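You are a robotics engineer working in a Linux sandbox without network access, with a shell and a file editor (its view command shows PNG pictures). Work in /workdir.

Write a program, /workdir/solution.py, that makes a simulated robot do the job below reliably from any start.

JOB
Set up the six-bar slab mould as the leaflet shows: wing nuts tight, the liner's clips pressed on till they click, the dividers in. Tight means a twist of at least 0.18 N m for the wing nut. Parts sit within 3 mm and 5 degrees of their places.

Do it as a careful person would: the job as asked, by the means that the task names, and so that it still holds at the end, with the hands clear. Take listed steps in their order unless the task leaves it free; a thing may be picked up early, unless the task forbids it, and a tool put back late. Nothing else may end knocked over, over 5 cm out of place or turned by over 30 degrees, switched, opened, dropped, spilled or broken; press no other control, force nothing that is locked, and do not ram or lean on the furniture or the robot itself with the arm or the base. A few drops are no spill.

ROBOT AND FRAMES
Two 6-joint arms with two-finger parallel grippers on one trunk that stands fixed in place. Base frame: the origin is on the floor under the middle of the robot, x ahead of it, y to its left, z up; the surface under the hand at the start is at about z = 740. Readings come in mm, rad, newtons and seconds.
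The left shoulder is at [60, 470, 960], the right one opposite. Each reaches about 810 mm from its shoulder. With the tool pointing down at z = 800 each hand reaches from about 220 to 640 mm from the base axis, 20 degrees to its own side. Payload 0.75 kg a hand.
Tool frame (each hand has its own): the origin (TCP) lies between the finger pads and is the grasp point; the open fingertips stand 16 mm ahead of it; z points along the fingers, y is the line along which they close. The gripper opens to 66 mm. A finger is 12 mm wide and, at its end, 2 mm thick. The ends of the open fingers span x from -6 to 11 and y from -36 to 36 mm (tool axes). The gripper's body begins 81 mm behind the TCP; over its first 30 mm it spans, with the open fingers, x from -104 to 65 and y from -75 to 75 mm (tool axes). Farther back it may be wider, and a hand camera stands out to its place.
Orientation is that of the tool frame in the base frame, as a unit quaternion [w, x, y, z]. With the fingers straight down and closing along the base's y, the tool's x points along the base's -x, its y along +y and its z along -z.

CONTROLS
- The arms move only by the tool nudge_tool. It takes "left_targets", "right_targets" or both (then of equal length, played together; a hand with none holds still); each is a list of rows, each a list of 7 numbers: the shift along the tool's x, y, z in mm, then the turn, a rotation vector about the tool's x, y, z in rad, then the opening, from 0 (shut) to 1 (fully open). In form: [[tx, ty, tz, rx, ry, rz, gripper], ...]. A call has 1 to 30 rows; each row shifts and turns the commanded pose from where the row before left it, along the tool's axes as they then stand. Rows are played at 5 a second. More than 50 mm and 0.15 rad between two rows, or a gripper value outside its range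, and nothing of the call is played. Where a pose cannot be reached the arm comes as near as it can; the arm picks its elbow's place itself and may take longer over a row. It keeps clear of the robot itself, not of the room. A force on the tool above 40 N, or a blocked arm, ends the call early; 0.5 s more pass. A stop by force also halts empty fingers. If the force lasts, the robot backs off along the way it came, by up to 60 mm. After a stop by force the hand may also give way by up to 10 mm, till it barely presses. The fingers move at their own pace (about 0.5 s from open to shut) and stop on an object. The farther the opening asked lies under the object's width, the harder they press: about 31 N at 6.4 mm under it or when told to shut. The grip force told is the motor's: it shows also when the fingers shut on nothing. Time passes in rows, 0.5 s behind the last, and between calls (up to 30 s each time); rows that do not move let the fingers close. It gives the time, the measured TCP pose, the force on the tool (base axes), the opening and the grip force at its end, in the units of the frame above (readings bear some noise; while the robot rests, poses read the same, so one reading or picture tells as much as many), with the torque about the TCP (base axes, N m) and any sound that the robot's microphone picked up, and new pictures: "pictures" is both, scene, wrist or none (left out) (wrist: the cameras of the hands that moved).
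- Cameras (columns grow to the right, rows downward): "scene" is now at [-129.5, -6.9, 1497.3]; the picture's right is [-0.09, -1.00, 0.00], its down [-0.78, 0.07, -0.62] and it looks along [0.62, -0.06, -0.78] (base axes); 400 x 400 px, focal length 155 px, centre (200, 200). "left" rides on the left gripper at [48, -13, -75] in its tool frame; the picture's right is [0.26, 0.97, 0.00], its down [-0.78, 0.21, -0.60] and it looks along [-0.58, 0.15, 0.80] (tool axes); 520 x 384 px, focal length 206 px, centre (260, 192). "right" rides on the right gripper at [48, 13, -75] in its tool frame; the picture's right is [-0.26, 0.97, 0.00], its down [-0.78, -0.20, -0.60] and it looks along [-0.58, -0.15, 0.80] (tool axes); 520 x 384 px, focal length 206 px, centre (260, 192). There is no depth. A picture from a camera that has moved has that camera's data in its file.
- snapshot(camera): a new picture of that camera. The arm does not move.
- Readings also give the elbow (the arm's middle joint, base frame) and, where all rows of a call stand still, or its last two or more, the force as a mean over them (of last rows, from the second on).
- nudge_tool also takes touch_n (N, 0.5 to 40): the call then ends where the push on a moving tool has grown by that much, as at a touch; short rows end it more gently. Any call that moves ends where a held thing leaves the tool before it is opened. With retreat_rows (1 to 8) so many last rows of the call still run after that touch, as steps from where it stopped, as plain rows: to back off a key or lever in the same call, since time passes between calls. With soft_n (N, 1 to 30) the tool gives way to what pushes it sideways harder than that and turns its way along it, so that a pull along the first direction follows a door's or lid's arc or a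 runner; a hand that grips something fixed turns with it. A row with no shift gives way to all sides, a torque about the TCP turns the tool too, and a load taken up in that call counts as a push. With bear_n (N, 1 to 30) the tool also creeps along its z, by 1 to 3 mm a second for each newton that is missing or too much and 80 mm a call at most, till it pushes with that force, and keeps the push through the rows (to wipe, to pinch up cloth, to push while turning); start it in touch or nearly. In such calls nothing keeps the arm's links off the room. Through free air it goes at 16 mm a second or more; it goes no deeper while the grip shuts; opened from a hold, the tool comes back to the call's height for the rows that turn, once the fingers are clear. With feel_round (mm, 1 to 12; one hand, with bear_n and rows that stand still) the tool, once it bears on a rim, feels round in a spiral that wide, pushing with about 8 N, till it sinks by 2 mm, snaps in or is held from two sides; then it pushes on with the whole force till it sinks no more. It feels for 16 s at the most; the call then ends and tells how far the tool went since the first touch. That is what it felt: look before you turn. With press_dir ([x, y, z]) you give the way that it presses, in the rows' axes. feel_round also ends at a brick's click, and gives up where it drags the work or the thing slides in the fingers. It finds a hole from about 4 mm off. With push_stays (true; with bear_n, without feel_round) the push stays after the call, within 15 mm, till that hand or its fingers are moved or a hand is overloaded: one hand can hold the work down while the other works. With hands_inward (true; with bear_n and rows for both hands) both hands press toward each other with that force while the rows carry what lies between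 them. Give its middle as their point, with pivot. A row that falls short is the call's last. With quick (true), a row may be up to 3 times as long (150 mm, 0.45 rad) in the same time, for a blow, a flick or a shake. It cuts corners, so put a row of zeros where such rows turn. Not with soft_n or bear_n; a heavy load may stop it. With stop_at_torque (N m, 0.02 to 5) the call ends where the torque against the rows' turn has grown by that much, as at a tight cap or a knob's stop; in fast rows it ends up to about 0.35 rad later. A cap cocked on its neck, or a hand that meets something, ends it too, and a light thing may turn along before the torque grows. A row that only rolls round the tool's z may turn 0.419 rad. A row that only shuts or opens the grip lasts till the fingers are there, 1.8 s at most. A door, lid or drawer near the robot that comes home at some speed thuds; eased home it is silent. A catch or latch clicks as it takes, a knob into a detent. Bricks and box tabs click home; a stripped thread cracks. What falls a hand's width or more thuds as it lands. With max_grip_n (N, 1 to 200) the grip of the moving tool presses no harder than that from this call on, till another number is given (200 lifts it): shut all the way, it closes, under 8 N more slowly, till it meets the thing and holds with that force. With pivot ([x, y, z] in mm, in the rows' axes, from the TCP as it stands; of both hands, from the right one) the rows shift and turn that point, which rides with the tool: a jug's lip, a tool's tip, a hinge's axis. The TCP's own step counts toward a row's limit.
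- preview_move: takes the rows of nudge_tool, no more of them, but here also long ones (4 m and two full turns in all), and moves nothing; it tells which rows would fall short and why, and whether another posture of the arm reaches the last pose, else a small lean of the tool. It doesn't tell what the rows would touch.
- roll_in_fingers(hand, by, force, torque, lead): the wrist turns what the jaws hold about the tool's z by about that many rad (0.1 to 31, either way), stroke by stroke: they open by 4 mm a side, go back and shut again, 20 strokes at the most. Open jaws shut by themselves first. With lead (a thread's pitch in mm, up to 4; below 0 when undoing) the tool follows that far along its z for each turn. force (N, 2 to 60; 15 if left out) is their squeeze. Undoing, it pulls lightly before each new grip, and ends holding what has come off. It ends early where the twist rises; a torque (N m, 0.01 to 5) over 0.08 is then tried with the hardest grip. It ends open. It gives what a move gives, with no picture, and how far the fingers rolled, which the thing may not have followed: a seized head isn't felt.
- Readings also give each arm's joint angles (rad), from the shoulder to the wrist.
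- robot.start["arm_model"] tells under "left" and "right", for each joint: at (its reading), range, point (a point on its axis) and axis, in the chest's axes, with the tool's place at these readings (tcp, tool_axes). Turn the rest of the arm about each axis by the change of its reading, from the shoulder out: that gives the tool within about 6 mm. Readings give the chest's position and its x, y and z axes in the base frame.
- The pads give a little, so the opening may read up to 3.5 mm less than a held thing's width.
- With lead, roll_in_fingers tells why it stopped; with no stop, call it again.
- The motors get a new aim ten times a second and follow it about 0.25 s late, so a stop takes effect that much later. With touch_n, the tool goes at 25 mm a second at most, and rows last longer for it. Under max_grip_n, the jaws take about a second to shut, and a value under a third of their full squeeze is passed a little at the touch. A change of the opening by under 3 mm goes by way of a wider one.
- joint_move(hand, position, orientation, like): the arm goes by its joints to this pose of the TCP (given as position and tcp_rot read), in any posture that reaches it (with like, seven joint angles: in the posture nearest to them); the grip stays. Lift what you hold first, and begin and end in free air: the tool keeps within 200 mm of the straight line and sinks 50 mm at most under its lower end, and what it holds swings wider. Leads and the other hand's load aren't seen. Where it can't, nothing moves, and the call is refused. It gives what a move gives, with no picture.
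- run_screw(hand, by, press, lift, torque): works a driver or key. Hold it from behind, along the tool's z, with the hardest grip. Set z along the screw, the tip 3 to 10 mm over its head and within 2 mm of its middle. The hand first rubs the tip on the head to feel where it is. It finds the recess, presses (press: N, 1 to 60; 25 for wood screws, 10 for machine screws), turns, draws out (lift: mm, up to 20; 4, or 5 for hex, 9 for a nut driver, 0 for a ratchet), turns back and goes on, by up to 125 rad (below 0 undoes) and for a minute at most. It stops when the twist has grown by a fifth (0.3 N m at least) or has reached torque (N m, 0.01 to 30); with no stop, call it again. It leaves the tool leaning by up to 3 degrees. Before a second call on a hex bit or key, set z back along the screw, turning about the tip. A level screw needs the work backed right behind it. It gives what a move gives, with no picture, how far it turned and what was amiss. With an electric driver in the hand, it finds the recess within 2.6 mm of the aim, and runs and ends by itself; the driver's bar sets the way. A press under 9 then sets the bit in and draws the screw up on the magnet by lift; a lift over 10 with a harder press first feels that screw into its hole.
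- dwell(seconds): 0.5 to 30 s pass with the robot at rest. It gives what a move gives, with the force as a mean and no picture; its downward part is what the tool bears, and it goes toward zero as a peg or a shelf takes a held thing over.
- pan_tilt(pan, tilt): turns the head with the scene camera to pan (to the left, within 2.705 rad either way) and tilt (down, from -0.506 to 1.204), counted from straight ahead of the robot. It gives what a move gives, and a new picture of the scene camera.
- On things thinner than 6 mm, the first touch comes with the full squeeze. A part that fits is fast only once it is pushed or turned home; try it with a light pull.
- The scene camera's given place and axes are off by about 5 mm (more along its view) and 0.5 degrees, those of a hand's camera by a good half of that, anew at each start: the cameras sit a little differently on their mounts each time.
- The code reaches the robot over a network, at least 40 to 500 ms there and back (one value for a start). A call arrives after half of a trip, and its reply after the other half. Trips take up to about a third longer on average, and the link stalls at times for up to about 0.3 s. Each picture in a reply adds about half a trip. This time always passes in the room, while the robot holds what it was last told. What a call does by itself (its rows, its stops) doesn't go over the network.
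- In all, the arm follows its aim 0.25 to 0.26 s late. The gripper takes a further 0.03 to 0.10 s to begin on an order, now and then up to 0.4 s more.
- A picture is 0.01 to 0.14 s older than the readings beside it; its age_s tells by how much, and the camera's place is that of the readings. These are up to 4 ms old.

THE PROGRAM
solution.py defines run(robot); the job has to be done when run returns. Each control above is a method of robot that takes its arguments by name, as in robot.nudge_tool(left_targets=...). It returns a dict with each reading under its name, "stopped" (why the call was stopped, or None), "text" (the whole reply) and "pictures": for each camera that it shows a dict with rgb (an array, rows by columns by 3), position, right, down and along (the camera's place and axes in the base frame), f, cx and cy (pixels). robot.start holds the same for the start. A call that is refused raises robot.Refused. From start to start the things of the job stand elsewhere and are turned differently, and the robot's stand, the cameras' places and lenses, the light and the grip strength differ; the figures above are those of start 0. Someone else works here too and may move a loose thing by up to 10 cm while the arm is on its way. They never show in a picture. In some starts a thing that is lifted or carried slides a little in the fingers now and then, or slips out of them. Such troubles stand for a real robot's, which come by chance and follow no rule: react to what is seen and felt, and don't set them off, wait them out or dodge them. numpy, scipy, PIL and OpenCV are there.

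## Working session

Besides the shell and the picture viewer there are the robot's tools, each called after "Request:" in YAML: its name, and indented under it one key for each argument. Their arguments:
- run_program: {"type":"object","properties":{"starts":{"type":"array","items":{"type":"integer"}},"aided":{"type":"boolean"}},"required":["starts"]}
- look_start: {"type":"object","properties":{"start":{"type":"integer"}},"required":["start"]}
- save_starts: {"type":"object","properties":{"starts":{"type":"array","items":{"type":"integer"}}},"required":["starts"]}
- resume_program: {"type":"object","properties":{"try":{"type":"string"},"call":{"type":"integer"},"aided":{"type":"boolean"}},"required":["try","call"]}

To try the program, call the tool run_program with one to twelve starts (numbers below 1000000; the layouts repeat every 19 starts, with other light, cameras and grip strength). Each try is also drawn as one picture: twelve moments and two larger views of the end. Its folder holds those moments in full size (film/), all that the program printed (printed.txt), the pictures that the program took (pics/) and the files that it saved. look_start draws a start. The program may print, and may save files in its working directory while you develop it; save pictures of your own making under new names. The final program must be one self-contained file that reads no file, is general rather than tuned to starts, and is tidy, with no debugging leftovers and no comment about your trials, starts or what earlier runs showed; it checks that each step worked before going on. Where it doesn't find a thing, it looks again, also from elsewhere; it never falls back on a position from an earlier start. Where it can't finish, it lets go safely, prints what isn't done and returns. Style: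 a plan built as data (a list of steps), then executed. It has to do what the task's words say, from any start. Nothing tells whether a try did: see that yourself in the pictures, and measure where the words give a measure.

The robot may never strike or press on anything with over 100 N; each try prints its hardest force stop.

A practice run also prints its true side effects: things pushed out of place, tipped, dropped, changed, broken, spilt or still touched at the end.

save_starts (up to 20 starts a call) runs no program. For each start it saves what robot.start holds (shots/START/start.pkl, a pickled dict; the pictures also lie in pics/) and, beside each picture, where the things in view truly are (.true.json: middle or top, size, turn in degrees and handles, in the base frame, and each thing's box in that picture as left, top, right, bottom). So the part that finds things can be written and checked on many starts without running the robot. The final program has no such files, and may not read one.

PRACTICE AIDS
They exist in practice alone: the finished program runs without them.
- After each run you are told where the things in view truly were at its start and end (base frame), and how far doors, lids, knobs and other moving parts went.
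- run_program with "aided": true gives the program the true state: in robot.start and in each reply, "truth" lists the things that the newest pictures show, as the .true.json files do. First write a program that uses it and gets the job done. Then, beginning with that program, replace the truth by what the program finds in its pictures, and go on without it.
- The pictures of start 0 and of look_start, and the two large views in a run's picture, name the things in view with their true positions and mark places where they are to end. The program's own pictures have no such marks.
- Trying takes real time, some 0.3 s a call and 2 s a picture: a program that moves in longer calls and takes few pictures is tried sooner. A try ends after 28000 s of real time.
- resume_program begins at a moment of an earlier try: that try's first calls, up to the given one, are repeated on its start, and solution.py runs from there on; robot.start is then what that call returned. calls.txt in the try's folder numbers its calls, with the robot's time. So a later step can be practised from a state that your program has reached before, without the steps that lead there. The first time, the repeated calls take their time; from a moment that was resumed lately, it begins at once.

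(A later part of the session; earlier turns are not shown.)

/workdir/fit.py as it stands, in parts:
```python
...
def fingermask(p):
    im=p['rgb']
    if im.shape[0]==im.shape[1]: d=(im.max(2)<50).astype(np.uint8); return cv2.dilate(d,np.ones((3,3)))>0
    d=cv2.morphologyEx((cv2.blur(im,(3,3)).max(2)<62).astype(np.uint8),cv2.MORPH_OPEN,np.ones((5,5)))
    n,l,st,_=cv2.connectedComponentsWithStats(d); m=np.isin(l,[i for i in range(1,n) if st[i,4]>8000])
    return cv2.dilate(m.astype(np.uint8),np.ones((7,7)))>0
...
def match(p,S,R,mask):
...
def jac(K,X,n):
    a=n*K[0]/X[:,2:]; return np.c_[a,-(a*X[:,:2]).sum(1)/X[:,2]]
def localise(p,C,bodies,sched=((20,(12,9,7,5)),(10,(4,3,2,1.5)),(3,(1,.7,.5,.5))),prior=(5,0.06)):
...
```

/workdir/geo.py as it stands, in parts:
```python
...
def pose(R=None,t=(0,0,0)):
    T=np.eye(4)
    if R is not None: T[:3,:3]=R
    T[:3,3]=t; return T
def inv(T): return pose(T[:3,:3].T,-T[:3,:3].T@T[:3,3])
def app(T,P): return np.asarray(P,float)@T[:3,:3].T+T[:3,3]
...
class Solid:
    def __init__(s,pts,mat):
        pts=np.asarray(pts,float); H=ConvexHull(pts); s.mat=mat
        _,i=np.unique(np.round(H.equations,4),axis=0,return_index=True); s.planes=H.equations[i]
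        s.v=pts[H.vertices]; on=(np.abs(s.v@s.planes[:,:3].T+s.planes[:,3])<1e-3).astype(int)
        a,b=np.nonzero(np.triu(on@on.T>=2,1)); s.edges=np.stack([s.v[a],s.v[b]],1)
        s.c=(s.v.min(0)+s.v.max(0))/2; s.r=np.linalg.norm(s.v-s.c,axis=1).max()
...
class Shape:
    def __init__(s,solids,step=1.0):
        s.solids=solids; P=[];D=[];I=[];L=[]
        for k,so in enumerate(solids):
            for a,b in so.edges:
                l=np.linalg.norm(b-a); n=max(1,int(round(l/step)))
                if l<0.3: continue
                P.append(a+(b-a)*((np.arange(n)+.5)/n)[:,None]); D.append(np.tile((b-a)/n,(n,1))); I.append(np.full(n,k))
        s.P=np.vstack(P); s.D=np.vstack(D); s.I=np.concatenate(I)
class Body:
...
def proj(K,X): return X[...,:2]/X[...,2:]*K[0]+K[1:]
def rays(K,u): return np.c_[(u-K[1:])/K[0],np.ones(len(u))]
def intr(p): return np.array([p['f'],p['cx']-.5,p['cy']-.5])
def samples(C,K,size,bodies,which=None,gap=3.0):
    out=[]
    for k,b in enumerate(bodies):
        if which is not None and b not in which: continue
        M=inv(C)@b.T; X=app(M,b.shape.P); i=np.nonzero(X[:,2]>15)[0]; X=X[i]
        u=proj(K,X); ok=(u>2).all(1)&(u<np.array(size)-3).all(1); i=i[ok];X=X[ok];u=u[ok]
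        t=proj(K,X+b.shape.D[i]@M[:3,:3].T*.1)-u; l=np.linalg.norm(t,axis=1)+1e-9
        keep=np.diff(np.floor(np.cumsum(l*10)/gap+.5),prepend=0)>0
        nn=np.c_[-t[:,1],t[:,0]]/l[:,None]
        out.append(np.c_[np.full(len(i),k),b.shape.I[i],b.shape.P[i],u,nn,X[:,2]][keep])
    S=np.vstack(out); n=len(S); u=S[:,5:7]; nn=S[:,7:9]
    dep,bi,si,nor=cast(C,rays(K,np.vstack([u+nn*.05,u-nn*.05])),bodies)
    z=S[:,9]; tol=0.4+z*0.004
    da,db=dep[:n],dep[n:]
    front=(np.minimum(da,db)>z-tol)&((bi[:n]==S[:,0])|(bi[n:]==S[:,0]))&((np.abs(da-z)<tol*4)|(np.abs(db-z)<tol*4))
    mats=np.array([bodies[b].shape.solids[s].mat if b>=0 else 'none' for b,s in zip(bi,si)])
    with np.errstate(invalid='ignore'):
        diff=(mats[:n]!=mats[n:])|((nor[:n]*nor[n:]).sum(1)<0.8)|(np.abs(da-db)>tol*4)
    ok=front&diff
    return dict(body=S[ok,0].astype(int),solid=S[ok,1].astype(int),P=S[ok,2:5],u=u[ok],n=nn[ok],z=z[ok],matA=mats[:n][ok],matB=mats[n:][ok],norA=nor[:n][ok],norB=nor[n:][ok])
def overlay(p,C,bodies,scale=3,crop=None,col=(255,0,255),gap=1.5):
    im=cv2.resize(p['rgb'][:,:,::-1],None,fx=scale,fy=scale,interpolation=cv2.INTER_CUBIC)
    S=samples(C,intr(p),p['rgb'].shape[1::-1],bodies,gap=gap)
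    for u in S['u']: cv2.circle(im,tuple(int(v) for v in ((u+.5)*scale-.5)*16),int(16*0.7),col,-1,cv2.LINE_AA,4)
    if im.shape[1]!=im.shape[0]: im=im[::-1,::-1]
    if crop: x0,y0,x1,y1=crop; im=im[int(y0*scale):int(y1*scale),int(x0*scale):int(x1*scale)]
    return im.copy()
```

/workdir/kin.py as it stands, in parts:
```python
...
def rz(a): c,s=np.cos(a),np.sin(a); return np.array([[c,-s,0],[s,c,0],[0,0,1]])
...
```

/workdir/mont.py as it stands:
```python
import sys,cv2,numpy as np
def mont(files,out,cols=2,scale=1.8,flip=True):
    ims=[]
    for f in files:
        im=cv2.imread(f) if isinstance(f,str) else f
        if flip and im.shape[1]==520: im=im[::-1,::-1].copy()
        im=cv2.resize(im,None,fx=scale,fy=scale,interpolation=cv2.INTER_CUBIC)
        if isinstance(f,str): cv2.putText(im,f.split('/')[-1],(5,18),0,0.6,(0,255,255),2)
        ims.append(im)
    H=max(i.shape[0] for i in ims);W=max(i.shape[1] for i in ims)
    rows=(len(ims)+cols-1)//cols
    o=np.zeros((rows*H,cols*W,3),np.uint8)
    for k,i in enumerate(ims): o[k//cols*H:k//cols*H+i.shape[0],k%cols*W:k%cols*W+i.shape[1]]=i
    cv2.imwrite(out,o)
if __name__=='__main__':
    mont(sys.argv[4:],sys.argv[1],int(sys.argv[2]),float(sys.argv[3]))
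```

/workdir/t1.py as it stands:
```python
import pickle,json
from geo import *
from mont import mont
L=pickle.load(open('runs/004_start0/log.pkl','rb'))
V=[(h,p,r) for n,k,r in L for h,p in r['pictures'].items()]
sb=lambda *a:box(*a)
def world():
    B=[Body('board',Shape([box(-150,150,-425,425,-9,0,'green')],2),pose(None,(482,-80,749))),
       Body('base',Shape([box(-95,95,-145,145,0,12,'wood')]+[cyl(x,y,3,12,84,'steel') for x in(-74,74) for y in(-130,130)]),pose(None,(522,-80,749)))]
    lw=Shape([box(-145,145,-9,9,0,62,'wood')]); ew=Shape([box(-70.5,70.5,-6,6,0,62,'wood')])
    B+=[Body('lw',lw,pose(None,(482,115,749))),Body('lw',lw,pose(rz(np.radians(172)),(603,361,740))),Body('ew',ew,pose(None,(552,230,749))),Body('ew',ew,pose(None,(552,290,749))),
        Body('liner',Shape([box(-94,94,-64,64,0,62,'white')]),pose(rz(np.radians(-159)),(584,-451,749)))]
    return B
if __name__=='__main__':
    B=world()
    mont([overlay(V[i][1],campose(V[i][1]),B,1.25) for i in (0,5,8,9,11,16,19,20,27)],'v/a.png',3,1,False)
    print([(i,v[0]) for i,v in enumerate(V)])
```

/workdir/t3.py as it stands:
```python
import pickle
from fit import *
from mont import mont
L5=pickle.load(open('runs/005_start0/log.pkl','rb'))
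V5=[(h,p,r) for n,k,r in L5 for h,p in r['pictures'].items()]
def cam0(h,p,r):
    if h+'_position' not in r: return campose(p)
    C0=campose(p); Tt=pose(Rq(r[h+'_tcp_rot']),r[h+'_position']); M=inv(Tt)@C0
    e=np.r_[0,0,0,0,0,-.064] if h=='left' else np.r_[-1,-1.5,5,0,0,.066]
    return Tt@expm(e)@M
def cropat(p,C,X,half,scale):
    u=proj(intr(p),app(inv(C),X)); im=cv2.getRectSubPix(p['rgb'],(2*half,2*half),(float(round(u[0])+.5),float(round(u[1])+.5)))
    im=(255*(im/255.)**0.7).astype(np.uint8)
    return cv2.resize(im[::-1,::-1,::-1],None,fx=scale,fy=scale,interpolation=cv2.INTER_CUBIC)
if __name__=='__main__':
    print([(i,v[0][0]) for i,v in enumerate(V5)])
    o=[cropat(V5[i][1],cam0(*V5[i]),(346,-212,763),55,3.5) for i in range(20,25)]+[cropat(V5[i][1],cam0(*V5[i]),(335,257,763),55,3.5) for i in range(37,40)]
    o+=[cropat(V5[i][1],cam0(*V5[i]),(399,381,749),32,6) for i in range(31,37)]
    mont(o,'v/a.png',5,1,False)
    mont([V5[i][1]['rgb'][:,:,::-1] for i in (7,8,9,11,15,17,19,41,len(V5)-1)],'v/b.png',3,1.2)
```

View /workdir/v/a.png

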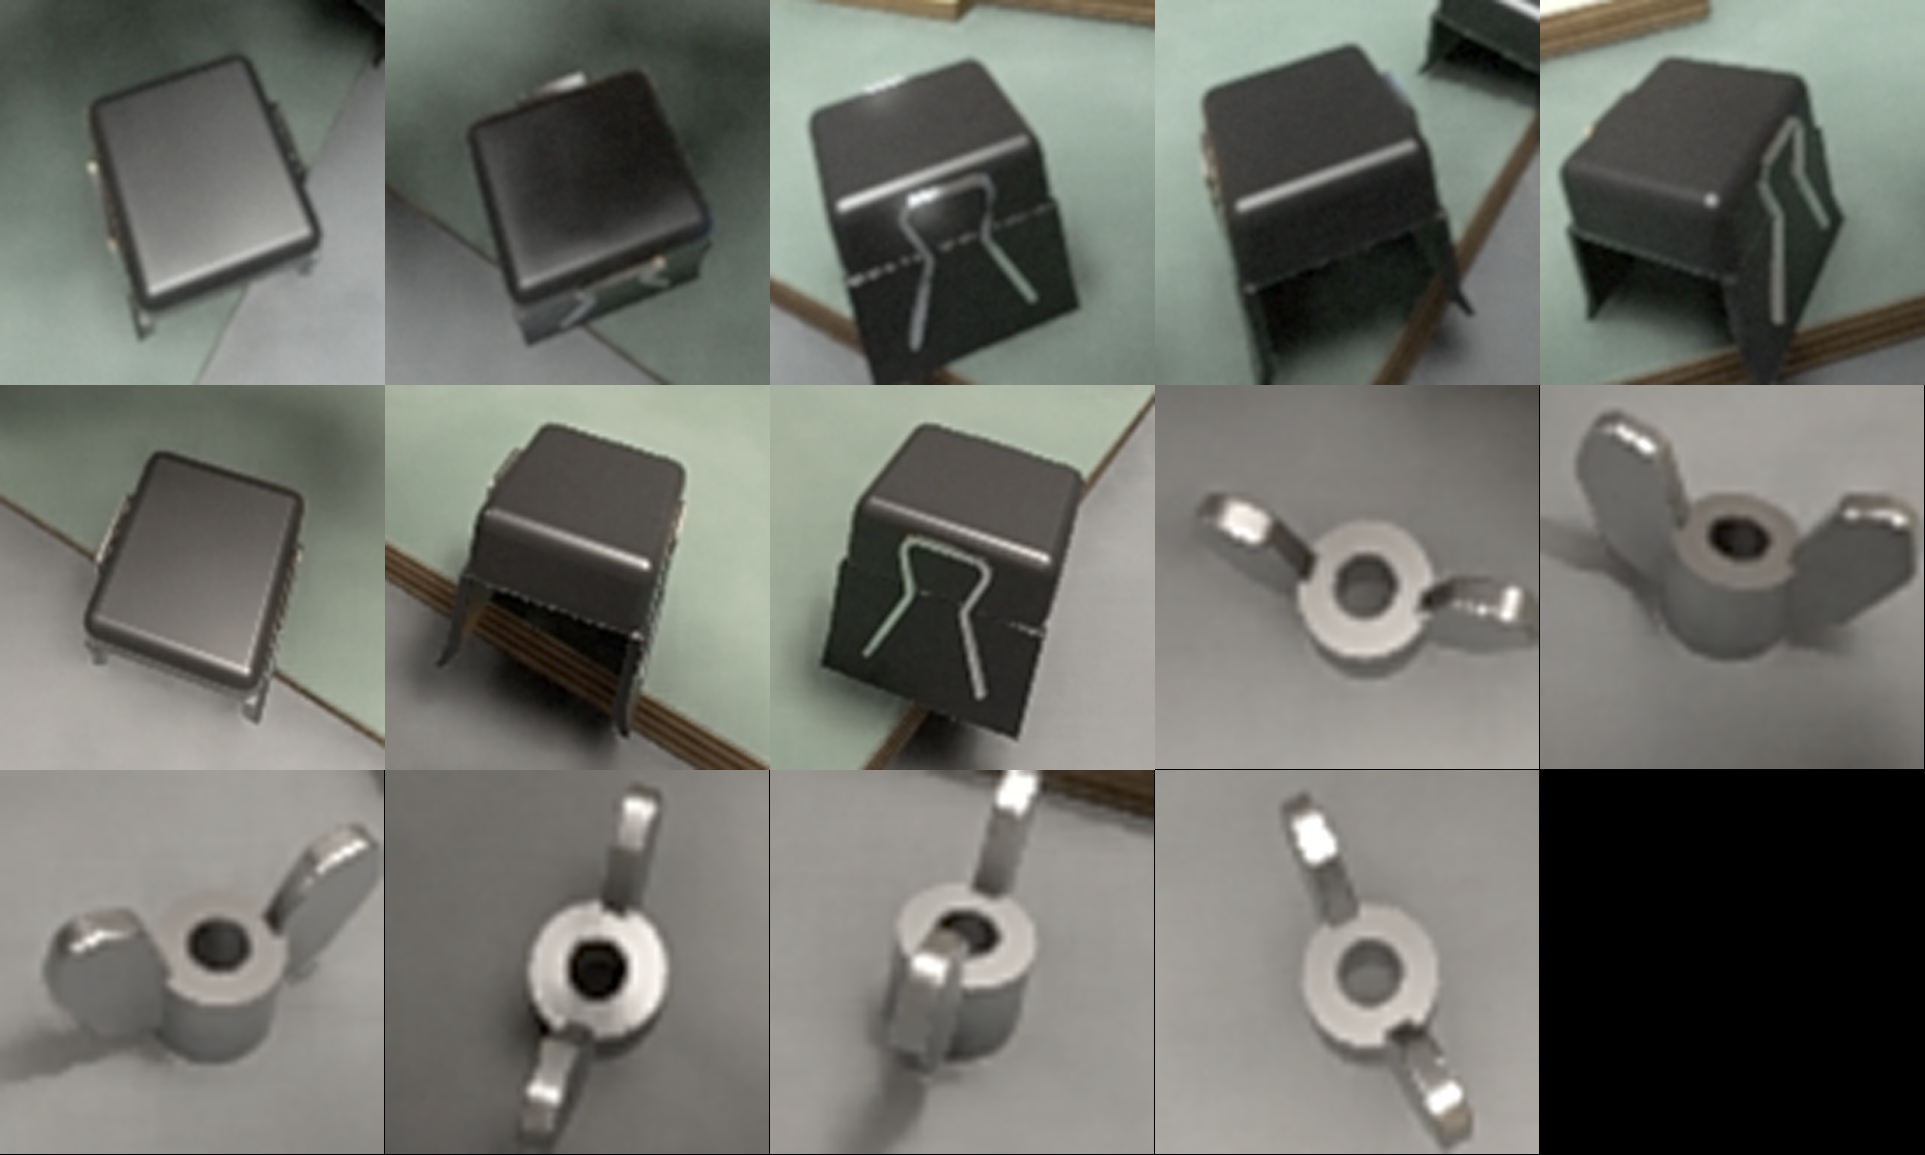

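View /workdir/v/b.png

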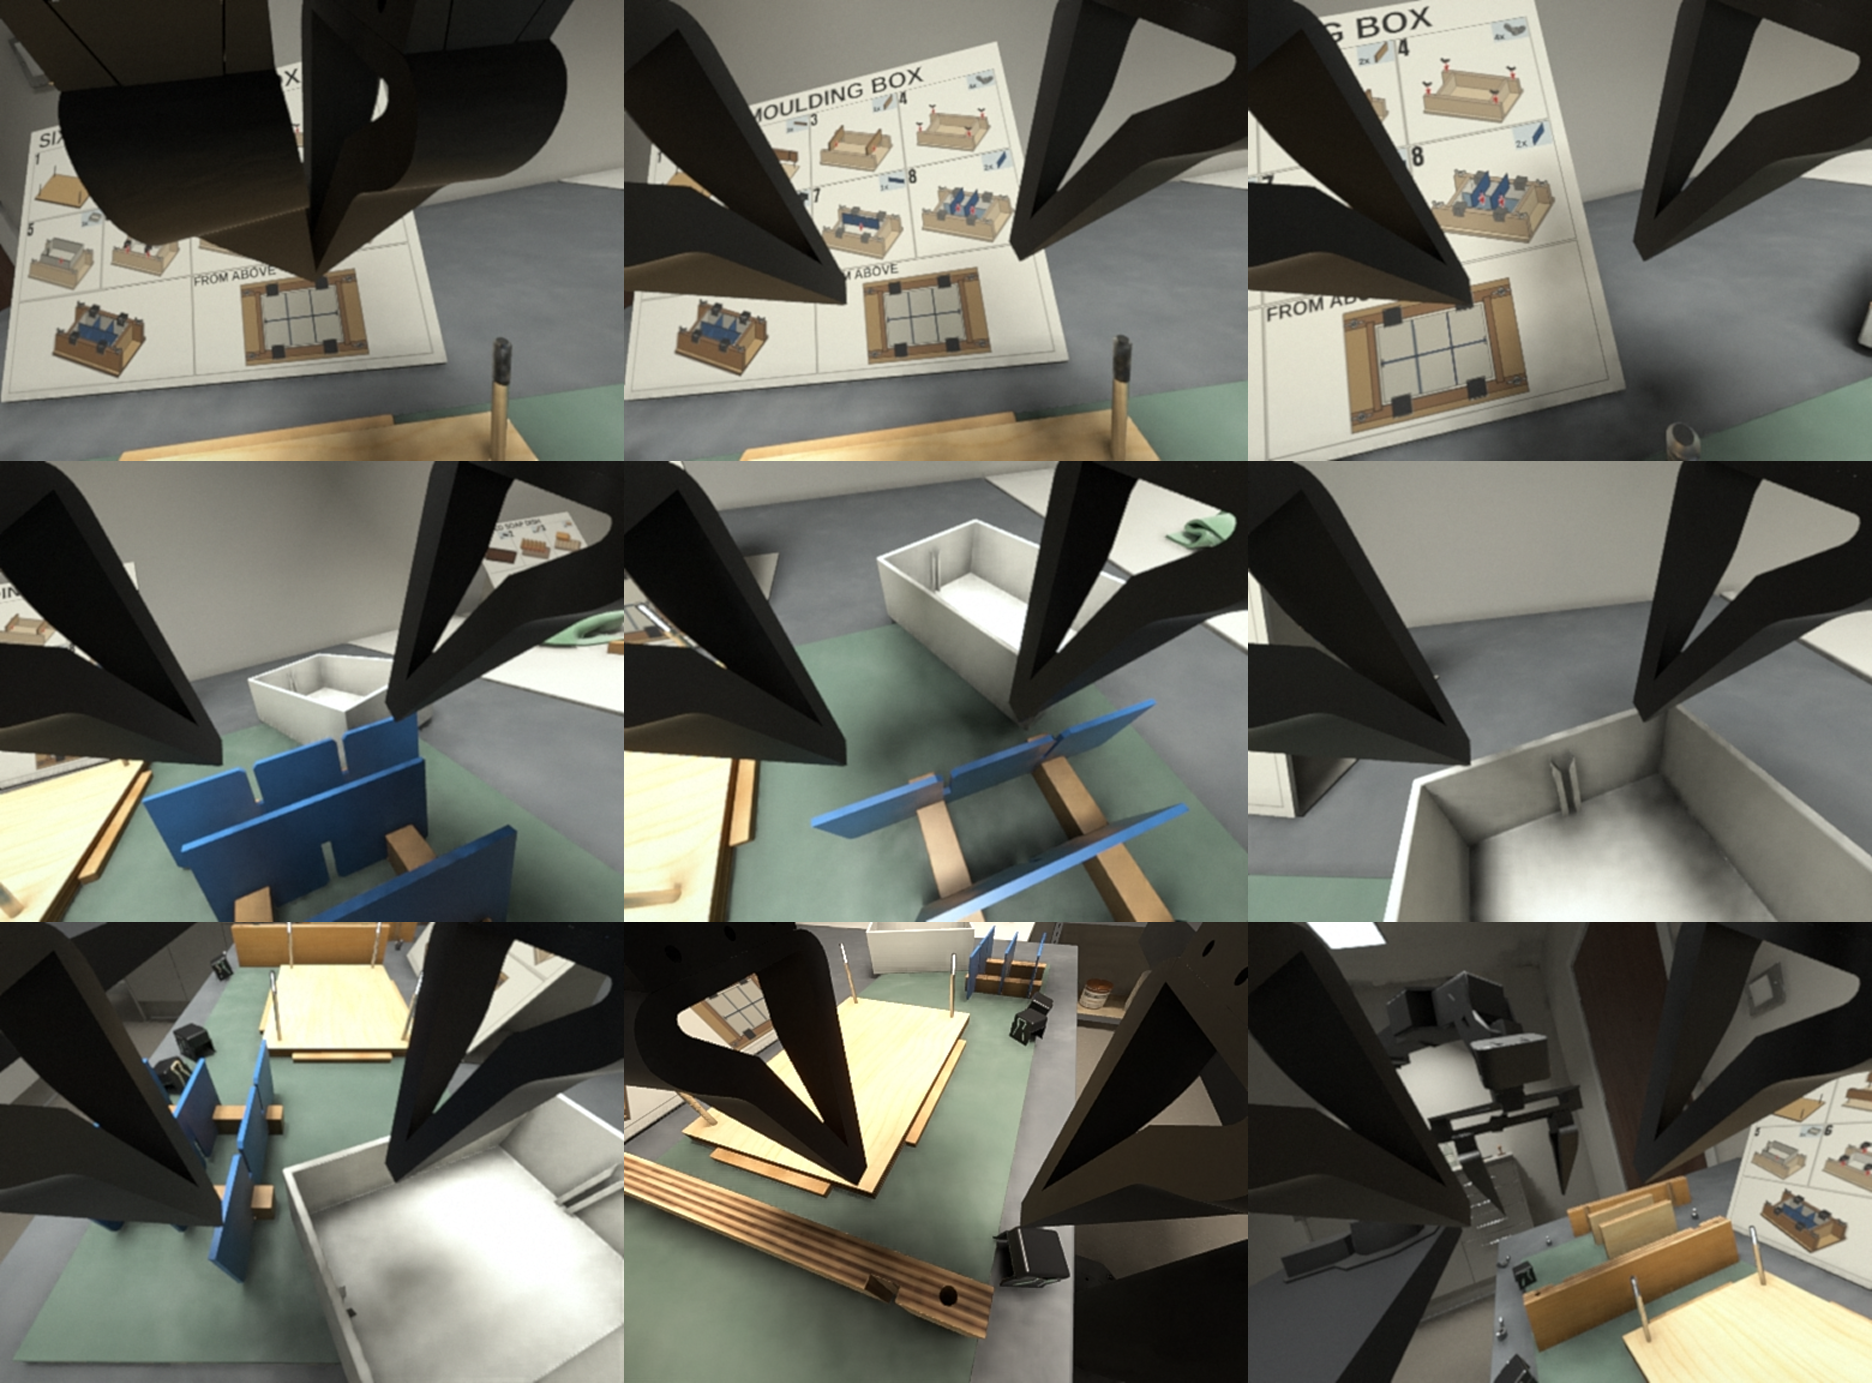

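```bash
cd /workdir; python3 - <<'E'
s=open('geo.py').read()
s=s.replace("s.edges=np.stack([s.v[a],s.v[b]],1)","s.edges=np.stack([s.v[a],s.v[b]],1); s.pts=pts; s.ei=np.c_[H.vertices[a],H.vertices[b]]")
s=s.replace("for a,b in so.edges:\n","for (a,b),ei in zip(so.edges,so.ei):\n")
s=s.replace("I.append(np.full(n,k))","I.append(np.full(n,k)); L.append(np.c_[np.tile(ei+off,(n,1)),(np.arange(n)+.5)/n])\n            off+=len(so.pts)")
s=s.replace("P=[];D=[];I=[];L=[]","P=[];D=[];I=[];L=[];off=0")
s=s.replace("s.I=np.concatenate(I)","s.I=np.concatenate(I); s.L=np.vstack(L); s.pts=np.vstack([so.pts for so in solids])")
s=s.replace("u,nn,X[:,2]][keep]","u,nn,X[:,2],i][keep]").replace("return dict(body","return dict(idx=S[ok,10].astype(int),body")
open('geo.py','w').write(s)
E
cat > dims.py <<'E'
import pickle,sys
from fit import *
from mont import mont
from t1 import V
from t3 import V5,cam0
from types import SimpleNamespace as NS
P0=dict(tn=-210,tl=600,tr=-600,tf=480,bx=40,by=0,sx=74,sy=130,sr=3,bh=6,bw=10,bg=1,bl=80,bs=50,gy=101,gw=7,gd=6,hr=4,hy=130,hx=0,
 lt=4,lf=4,lwx=603,lwy=361,lwa=172,lix=584,liy=-451,lia=-159,slot=30,sw=2,sd=28,ssd=28,rky=35,rkw=7,rkh=20,rk0=-138,rk1=-22,
 fx=215,fy=170,fy1=-170,ftx=330,ftz=310,fz=-9,rib=2,ribw=4,ribd=6,ribh=40,ribf=4,ribk=32,
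 cl=16,cw=13,cb=17,co=14,cf=16,ck=5,ct=1.5,c1x=346,c1y=-212,c1a=142,c2x=335,c2y=257,c2a=-168,nx=399,ny=381,na=-94,nh=9,nr=6.5,nb=3,nt=1.5,w1=13,w2=17.5,w2z=13,w3=9,w3z=16,w0z=3,w4=14,w4z=7)
try: P0.update(pickle.load(open('dims.pkl','rb')))
except Exception: pass
class Raw:
    def __init__(s,pts,mat): s.pts=np.array(pts,float); s.mat=mat
def rbox(x0,x1,y0,y1,z0,z1,mat): return Raw([(x,y,z) for x in(x0,x1) for y in(y0,y1) for z in(z0,z1)],mat)
def rcyl(x,y,r,z0,z1,mat,n=16): return Raw([(x+r*np.cos(t),y+r*np.sin(t),z) for t in np.arange(n)*2*np.pi/n for z in(z0,z1)],mat)
def model(P):
    p=NS(**P); d=np.radians; O=pose(None,(482,-80,749)); M=[]
    a=95+p.bg; b=145+p.bg
    fix=[rbox(-150,150,-425,425,-9,0,'green'),rbox(p.tn,p.tf,p.tr,p.tl,-39,-9,'table')]
    for s in(1,-1):
        fix+=[rbox(40+s*a,40+s*(a+p.bw),-p.bl,p.bl,0,p.bh,'batten'),rbox(40-p.bs,40+p.bs,s*b,s*(b+p.bw),0,p.bh,'batten')]
        y=-300+s*p.rky
        for x0,x1 in((p.rk0,-127),(-123,-82),(-78,-37),(-33,p.rk1)): fix.append(rbox(x0,x1,y-p.rkw,y+p.rkw,0,p.rkh,'batten'))
    fix.append(Raw([(x+k,y,z) for x,z in((p.fx,p.fz),(p.ftx,p.ftz)) for y in(p.fy,p.fy1) for k in(0,2)],'paper'))
    M.append(('fix',fix,O))
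    M.append(('base',[rbox(-95,95,-145,145,0,12,'base')]+[rcyl(x*p.sx,y*p.sy,p.sr,12,84,'steel') for x in(-1,1) for y in(-1,1)],O@pose(None,(p.bx,p.by,0))))
    lw=[rbox(-145,145,-9,9-p.gd,0,62,'wood'),rbox(-p.gy+p.gw,p.gy-p.gw,9-p.gd,9,0,62,'wood')]
    for s in(1,-1): lw+=[rbox(s*(p.gy+p.gw),s*145,9-p.gd,9,0,62,'wood'),rcyl(s*p.hy,p.hx,p.hr,61,62.05,'hole')]
    ew=[rbox(-70.5,70.5,-6,6,0,62,'wood')]
    M+=[('lw',lw,pose(None,(482,115,749))),('lw2',lw,pose(rz(d(p.lwa)),(p.lwx,p.lwy,740))),('ew',ew,pose(None,(552,230,749))),('ew',ew,pose(None,(552,290,749)))]
    li=[rbox(-94,94,-64,64,0,p.lf,'white')]
    for s in(1,-1):
        li+=[rbox(-94,94,s*64,s*(64-p.lt),0,62,'white'),rbox(s*94,s*(94-p.lt),-64,64,0,62,'white')]
        for k in(1,-1): li.append(rbox(s*(94-p.lt),s*(94-p.lt-p.ribd),k*p.rib,k*p.ribw,p.lf,p.ribh,'white'))
    M.append(('liner',li,pose(rz(d(p.lia)),(p.lix,p.liy,749))))
    ld=[rbox(-89,89,-1.5,1.5,0,56-p.sd,'blue'),rbox(-p.slot+p.sw,p.slot-p.sw,-1.5,1.5,0,56,'blue')]+[rbox(s*(p.slot+p.sw),s*89,-1.5,1.5,0,56,'blue') for s in(1,-1)]
    sd=[rbox(-59,59,-1.5,1.5,p.ssd,56,'blue')]+[rbox(s*p.sw,s*59,-1.5,1.5,0,56,'blue') for s in(1,-1)]
    M+=[('ld',ld,pose(rz(d(-90)),(447,-380,752))),('sd',sd,pose(rz(d(-90)),(402,-380,752))),('sd',sd,pose(rz(d(-90)),(357,-380,752)))]
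    cl=[rbox(-p.cl,p.cl,-p.cw,p.cw,p.cb,29,'black')]
    for s in(1,-1):
        cl+=[rbox(-16,16,s*p.co,s*(p.co-p.ct),p.ck,p.cb,'black'),Raw([(x,s*(y-k),z) for x in(-16,16) for y,z in((p.co,p.ck),(p.cf,0)) for k in(0,p.ct)],'black')]
    M+=[('clip',cl,pose(rz(d(p.c1a)),(p.c1x,p.c1y,749))),('clip',cl,pose(rz(d(p.c2a)),(p.c2x,p.c2y,749)))]
    nu=[rcyl(0,0,p.nr,0,p.nh,'steel'),rcyl(0,0,p.nb,p.nh-1,p.nh+.05,'hole')]
    for s in(1,-1): nu.append(Raw([(s*x,y,z) for y in(-p.nt,p.nt) for x,z in((6,p.w0z),(p.w4,p.w4z),(p.w2,p.w2z),(p.w1+3,17.5),(p.w1,18),(p.w3,p.w3z),(6,p.nh))],'steel'))
    M.append(('nut',nu,pose(rz(d(p.na)),(p.nx,p.ny,740))))
    return M
def bodies(M): return [Body(n,Shape([Solid(r.pts,r.mat) for r in rs],1 if n!='fix' else 2),T) for n,rs,T in M]
def allpts(M): return [app(T,np.vstack([r.pts for r in rs])) for n,rs,T in M]
VV=[v for v in V[3:]+V5[3:] if v[0]!='scene' and v[2].get(v[0]+'_grip_width',66)>60]
try: CS=pickle.load(open('cams.pkl','rb'))
except Exception: CS=[cam0(*v) for v in VV]
def step(P,R,sg,keys):
    M=model(P); B=bodies(M); A=allpts(M); dA=[]
    for k in keys:
        Q=dict(P); Q[k]+=.01; dA.append([(x-y)/.01 for x,y in zip(allpts(model(Q)),A)])
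    H=np.eye(len(keys))*0.02; g=np.zeros(len(keys)); rr=[]
    for i,(h,p,r) in enumerate(VV):
        CS[i],_,_=localise(p,CS[i],B,((max(R,3),(sg*1.5,sg,sg)),),prior=(3,.02)); C=CS[i]; K=intr(p)
        S=samples(C,K,(520,384),B); s,sc,hid=match(p,S,R,fingermask(p)); w=sc*np.exp(-s*s/(2*sg*sg)); ws=w.sum(1); r=(w*s).sum(1)/(ws+1e-9); wt=ws/(ws+.15)/(sg*sg*5)
        Xw=np.array([app(B[b].T,x) for b,x in zip(S['body'],S['P'])]); X=app(inv(C),Xw); a=jac(K,X,S['n']); aw=a@C[:3,:3].T
        Jp=np.zeros((len(r),len(keys)))
        for b in np.unique(S['body']):
            m=S['body']==b; Lx=B[b].shape.L[S['idx'][m]]; i0=Lx[:,0].astype(int); i1=Lx[:,1].astype(int); f=Lx[:,2:]
            for j in range(len(keys)): Jp[m,j]=((dA[j][b][i0]*(1-f)+dA[j][b][i1]*f)*aw[m]).sum(1)
        Jc=-np.c_[a,np.cross(X,a)]; Hc=Jc.T@(Jc*wt[:,None])+np.diag([.1]*3+[2500]*3); Hx=Jp.T@(Jc*wt[:,None])
        H+=Jp.T@(Jp*wt[:,None])-Hx@np.linalg.solve(Hc,Hx.T); g+=Jp.T@(wt*r)-Hx@np.linalg.solve(Hc,Jc.T@(wt*r)); rr.append(r[ws>.2])
    dx=np.linalg.solve(H,g)
    for k,x in zip(keys,dx): P[k]+=float(x)
    print(R,sg,'rms',np.concatenate(rr).std(),len(np.concatenate(rr)),flush=True)
    return np.sqrt(np.diag(np.linalg.inv(H)))
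if __name__=='__main__':
    P=dict(P0); keys=list(P)
    for a in sys.argv[2:]: k,v=a.split('='); P[k]=float(v)
    for R,sg in eval(sys.argv[1]): sd=step(P,R,sg,keys)
    print(' '.join(f'{k}={P[k]:.2f}'+(f'({s:.1f})' if s>.15 else '') for k,s in zip(keys,sd)))
    pickle.dump(P,open('dims.pkl','wb')); pickle.dump(CS,open('cams.pkl','wb'))
    B=bodies(model(P))
    mont([overlay(VV[i][1],CS[i],B,1.25,gap=2.5) for i in (0,6,13,19,22,26,28,34,len(VV)-6)],'v/a.png',3,1,False)
E
time python3 dims.py "[(12,4),(8,3),(8,2),(4,1.5)]"
```

```text
12 4 rms 1.4694005504090422 53472
8 3 rms 0.9099951950693542 52508
8 2 rms 0.6479665737345004 51123
4 1.5 rms 0.5599504881064737 49562
tn=-204.51 tl=599.16(0.6) tr=-601.75(0.6) tf=489.06(1.3) bx=40.57 by=-0.04 sx=73.97 sy=127.93 sr=1.97 bh=6.99 bw=10.00 bg=0.88 bl=87.23(0.3) bs=57.45(0.3) gy=101.30(0.2) gw=6.82 gd=6.17(0.2) hr=3.61 hy=128.07(0.2) hx=0.01(0.2) lt=3.85 lf=3.23(1.6) lwx=602.98(0.3) lwy=360.83(0.2) lwa=172.16 lix=583.93 liy=-451.33 lia=-158.66 slot=29.90(0.2) sw=2.69(0.2) sd=29.02(1.1) ssd=29.06(1.2) rky=40.00 rkw=7.99 rkh=20.67(0.2) rk0=-139.91(0.3) rk1=-20.05(0.3) fx=216.05(2.7) fy=165.53(0.2) fy1=-166.08(0.4) ftx=347.82(1.8) ftz=314.27(1.4) fz=-13.47(6.6) rib=2.12(0.2) ribw=2.52(0.2) ribd=4.87(0.3) ribh=39.90(1.0) ribf=4.00(7.1) ribk=32.00(7.1) cl=14.90 cw=13.16 cb=17.76(0.2) co=13.52(0.2) cf=15.40(0.2) ck=7.07(1.6) ct=1.73(0.3) c1x=345.75 c1y=-211.88(0.2) c1a=142.16(0.5) c2x=334.85(0.2) c2y=257.25(0.2) c2a=-167.37(0.5) nx=398.61(0.2) ny=381.14(0.2) na=-93.86(0.7) nh=8.38(0.4) nr=5.75(0.2) nb=3.04(0.4) nt=0.63(0.2) w1=11.90(0.6) w2=17.75(0.6) w2z=12.82(1.2) w3=8.79(0.6) w3z=16.99(1.0) w0z=-1.39(2.3) w4=13.14(2.5) w4z=5.01(3.1)
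real	0m22.822s
user	0m43.042s
sys	0m0.392s
```

View /workdir/v/a.png

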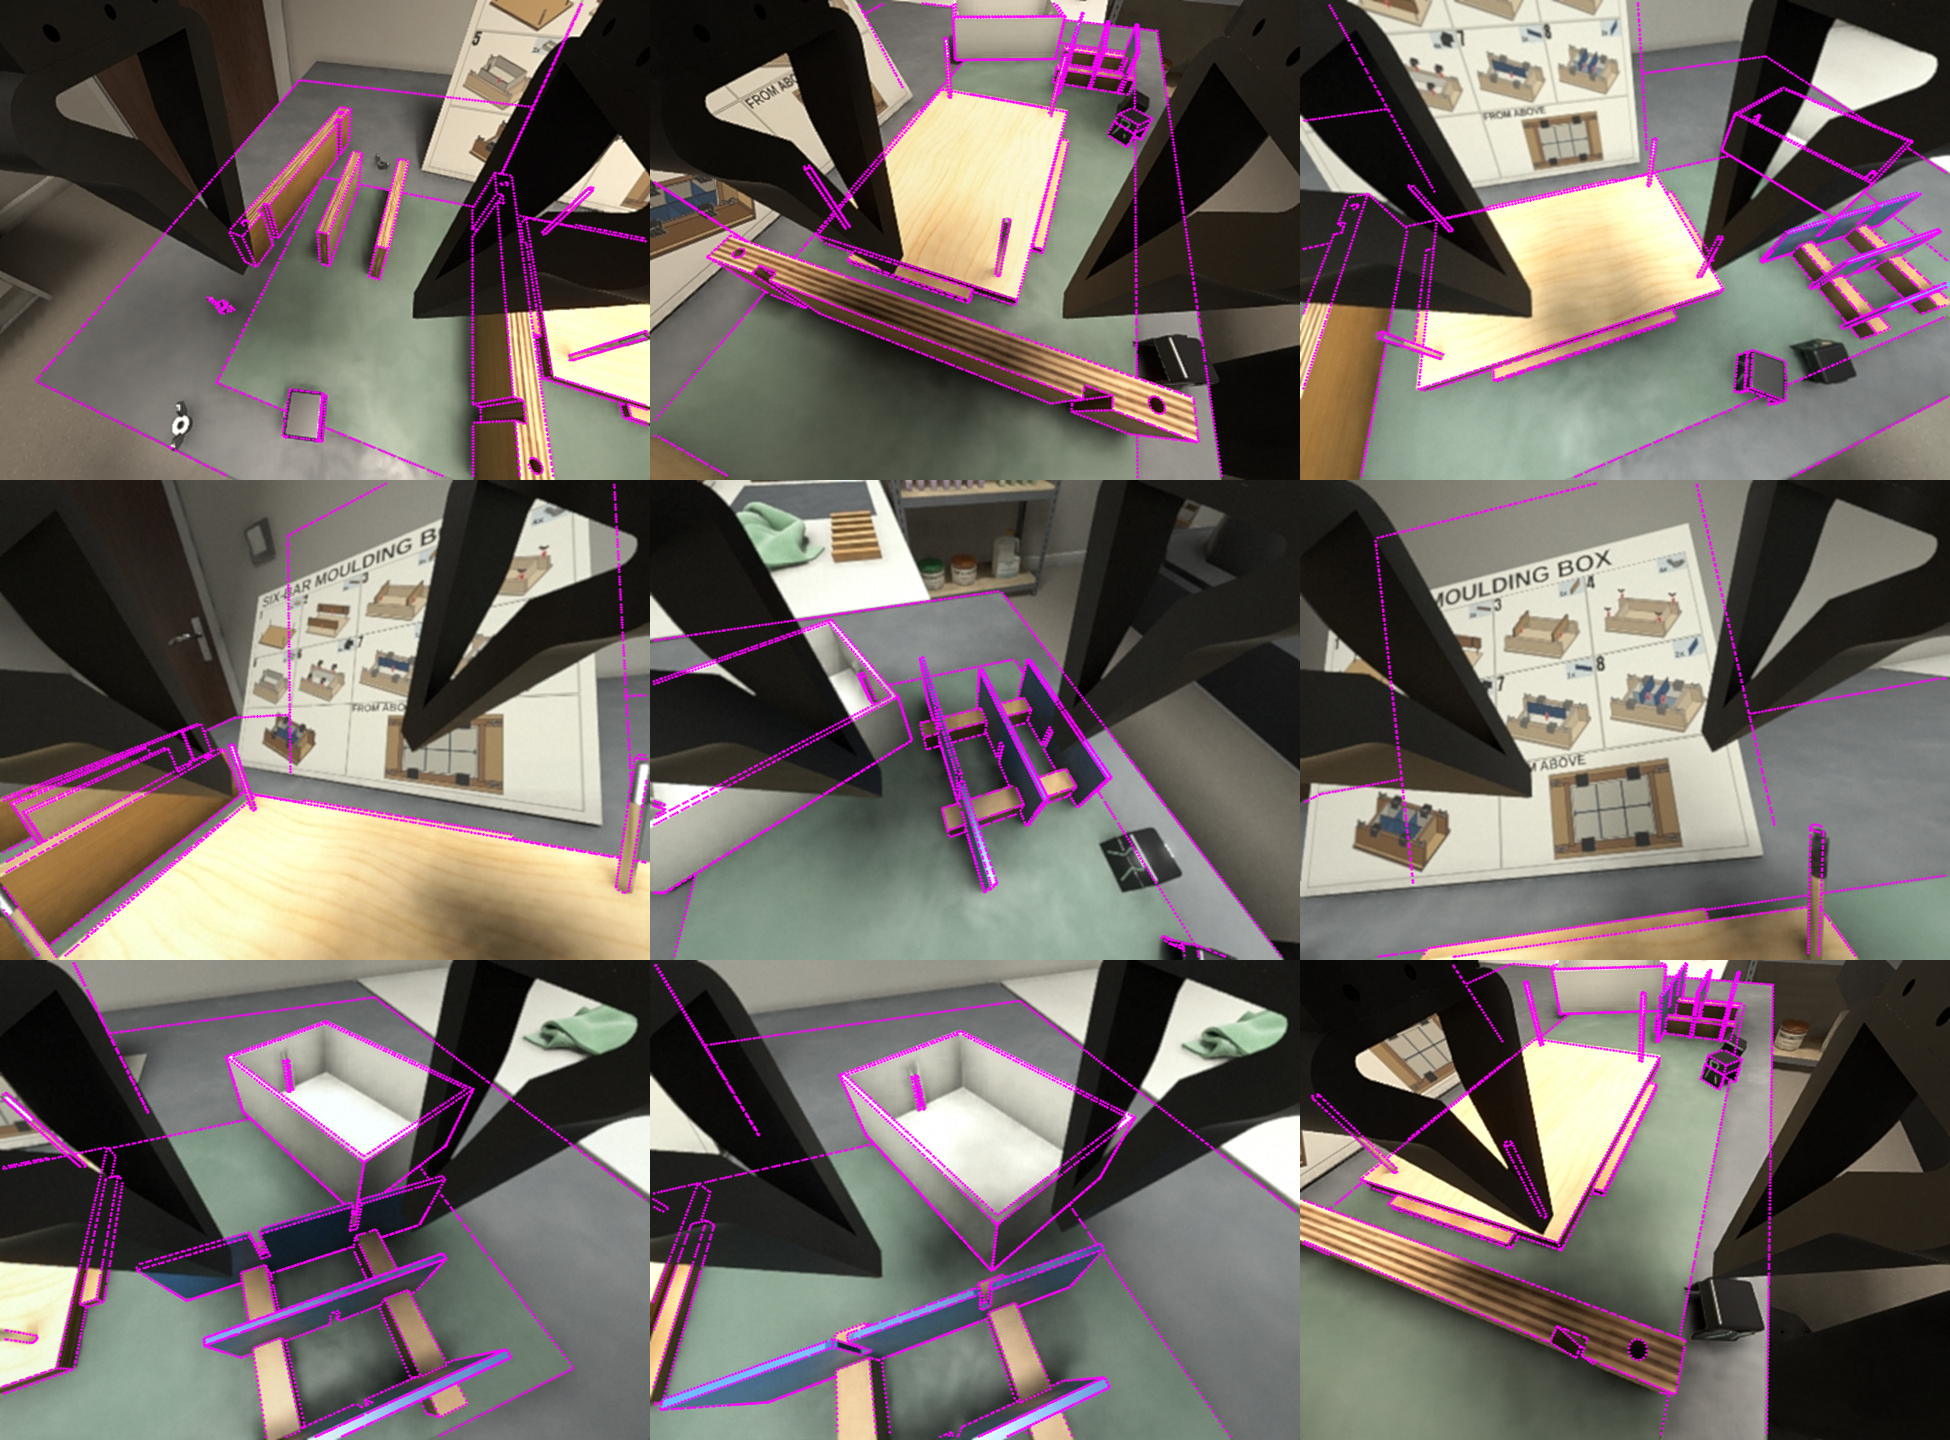

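```bash
cd /workdir; cat > t4.py <<'E'
from dims import *
def ray(i,x,y):
    C=CS[i]; d=C[:3,:3]@rays(intr(VV[i][1]),np.array([[519-x,383-y]]))[0]; return C[:3,3]-(482,-80,749),d
def tri(*rs):
    A=sum(np.eye(3)-np.outer(d,d)/(d@d) for o,d in rs); b=sum((np.eye(3)-np.outer(d,d)/(d@d))@o for o,d in rs); return np.linalg.solve(A,b)
br=tri(ray(26,369.6,300.8),ray(19,480.8,276)); print(br)
o,d=ray(26,310.4,34.4); print(o+d*(br[1]-o[1])/d[1])
o,d=ray(19,204.8,69.6); print(o+d*(-br[1]-o[1])/d[1])
E
python3 t4.py
```

```text
[ 188.62086597 -141.72793704   -8.82987582]
[ 291.73408399 -141.72793704  245.04091291]
[231.33387309 141.72793704 251.15450341]
```

```bash
cd /workdir; cat >> t4.py <<'E'
bl=tri(ray(0,337.6,134.4),ray(2,311/1.25,159/1.25),ray(8,14/1.25,(1287-960)/1.25)); print(bl)
o,d=ray(19,204.8,69.6); print(o+d*(bl[1]-o[1])/d[1])
im=np.vstack([np.hstack([cv2.imread(f'shots/{s}/pics/000_scene.png')[60:260,90:310] for s in range(k,min(k+7,19))]+[np.zeros((200,220,3),np.uint8)]*(k+7-min(k+7,19))) for k in (0,7,14)])
cv2.imwrite('v/a.png',im)
E
python3 t4.py
```

```text
[ 188.62086597 -141.72793704   -8.82987582]
[ 291.73408399 -141.72793704  245.04091291]
[231.33387309 141.72793704 251.15450341]
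[220.01651012 277.00787861  -6.82402798]
[393.28375669 277.00787861 311.1497881 ]
```

View /workdir/v/a.png

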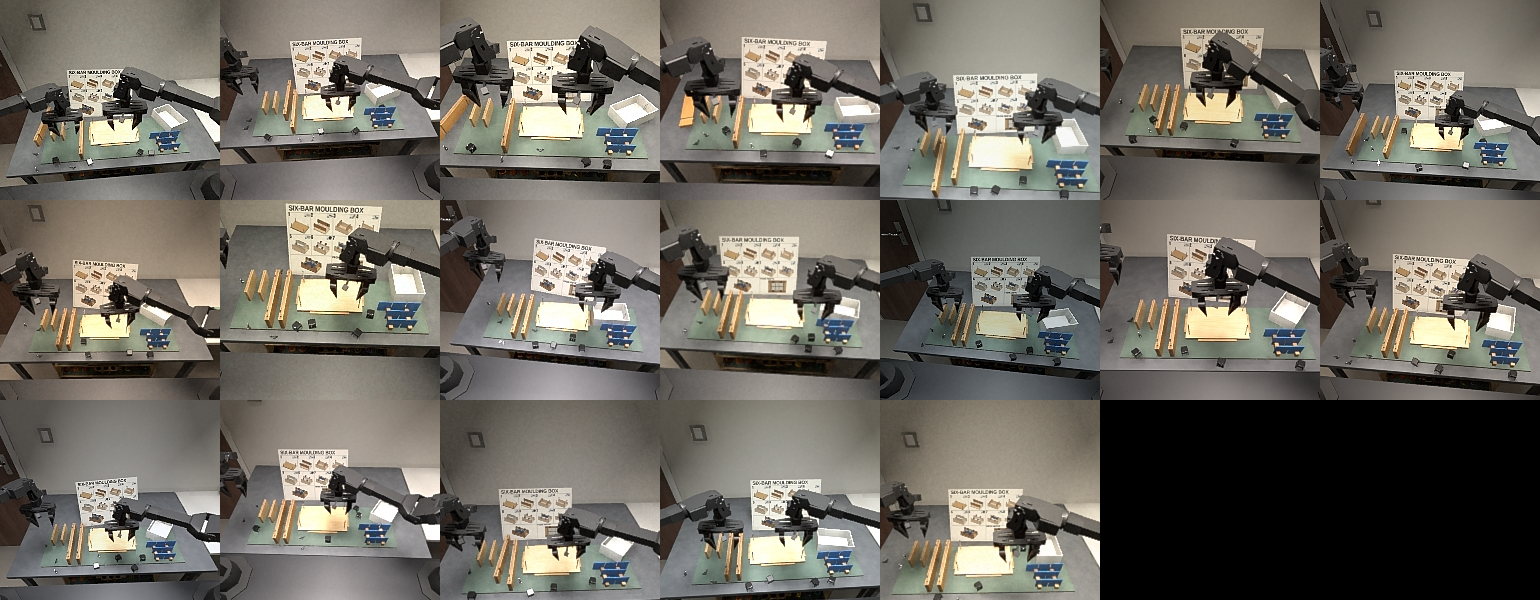

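```bash
cd /workdir; python3 - <<'E'
s=open('dims.py').read()
s=s.replace("    fix.append(Raw([(x+k,y,z) for x,z in((p.fx,p.fz),(p.ftx,p.ftz)) for y in(p.fy,p.fy1) for k in(0,2)],'paper'))\n","")
s=s.replace("    M.append(('base'","    M.append(('leaf',[rbox(0,2,-p.fy1,p.fy1,0,p.ftz,'paper')],O@pose(rz(d(p.fa))@ry(d(p.ftx)),(p.fx,p.fy,p.fz))))\n    M.append(('base'").replace("ribf=4,","fa=-4.3,")
open('dims.py','w').write(s)
E
python3 dims.py "[(12,4),(8,2.5),(6,1.5),(3,1),(3,.7),(2,.5),(2,.5)]" fx=204 fy=67 fy1=210 ftz=297 ftx=20 fz=-8 tf=545 sr=3 nt=1.4 nr=6.5 w0z=3 ribw=4 rib=2 | tail -2
cat > t5.py <<'E'
from dims import *
B=bodies(model(P0)); T=B[1].T; o=[]
for i in range(len(VV)):
    p=VV[i][1]; X=app(inv(CS[i])@T,[0,-105,55]); u=proj(intr(p),X)
    if X[2]>0 and X[2]<190 and (u>40).all() and u[0]<480 and u[1]<350:
        y,z=np.meshgrid(np.arange(-20,-200,-.25),np.arange(110,0,-.25)); U=proj(intr(p),app(inv(CS[i])@T,np.stack([0*y,y,z],-1)))
        o.append(cv2.remap(p['rgb'][:,:,::-1],U[...,0].astype('f4'),U[...,1].astype('f4'),cv2.INTER_CUBIC))
mont(o[:2],'v/a.png',2,1,False)
o=[]
def crop(i,X,half=40,sc=6):
    p=VV[i][1]; u=proj(intr(p),app(inv(CS[i]),X)); u=np.array([519,383])-u; u=np.clip(u,half,[519-half,383-half])
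    return overlay(p,CS[i],B,sc,(u[0]-half,u[1]-half,u[0]+half,u[1]+half),gap=2)
e=np.array([np.cos(np.radians(21)),np.sin(np.radians(21)),0])*88
n=len(VV)
mont([crop(26,(596,-208,825)),crop(n-3,(448,50,828)),crop(n-7,(368,115,811),50,4.8),crop(34,np.array([584,-451,780])+e),crop(29,(447,-350,795)),crop(29,(402,-380,770)),crop(40,(346,-212,763),50,4.8),crop(45,(399,381,749))],'v/b.png',4,1,False)
E
python3 t5.py
```

```text
2 0.5 rms 0.32264558747009675 42674
tn=-204.23 tl=599.26(0.2) tr=-600.17(0.2) tf=612.11(0.5) bx=40.63 by=-0.27 sx=74.09 sy=127.94 sr=2.38 bh=7.02 bw=9.99 bg=0.83 bl=87.21 bs=57.45 gy=101.40 gw=6.92 gd=5.93 hr=3.60 hy=128.09 hx=0.03 lt=3.86 lf=4.43(0.8) lwx=602.83 lwy=361.09 lwa=172.12 lix=583.94 liy=-451.50 lia=-158.64 slot=30.03 sw=2.59 sd=29.12(0.4) ssd=28.98(0.4) rky=40.07 rkw=8.04 rkh=20.36 rk0=-140.04 rk1=-20.10 fx=201.06 fy=68.70 fy1=210.31 ftx=29.43 ftz=338.41(0.8) fz=-4.62 rib=2.12 ribw=2.10 ribd=4.74 ribh=41.96(0.7) fa=-4.43 ribk=32.00(7.1) cl=14.80 cw=13.08 cb=18.04 co=13.90 cf=15.24 ck=6.07(0.9) ct=1.43 c1x=345.92 c1y=-211.85 c1a=142.20(0.2) c2x=334.78 c2y=257.26 c2a=-167.61(0.2) nx=398.45 ny=381.29 na=-93.59(0.3) nh=9.05(0.2) nr=6.24 nb=3.09 nt=1.17 w1=11.64(0.2) w2=17.60(0.2) w2z=12.55(0.4) w3=9.06(0.2) w3z=17.81(0.3) w0z=1.87(0.7) w4=12.06(0.8) w4z=4.19(0.8) ribf=4.00(7.1)
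```

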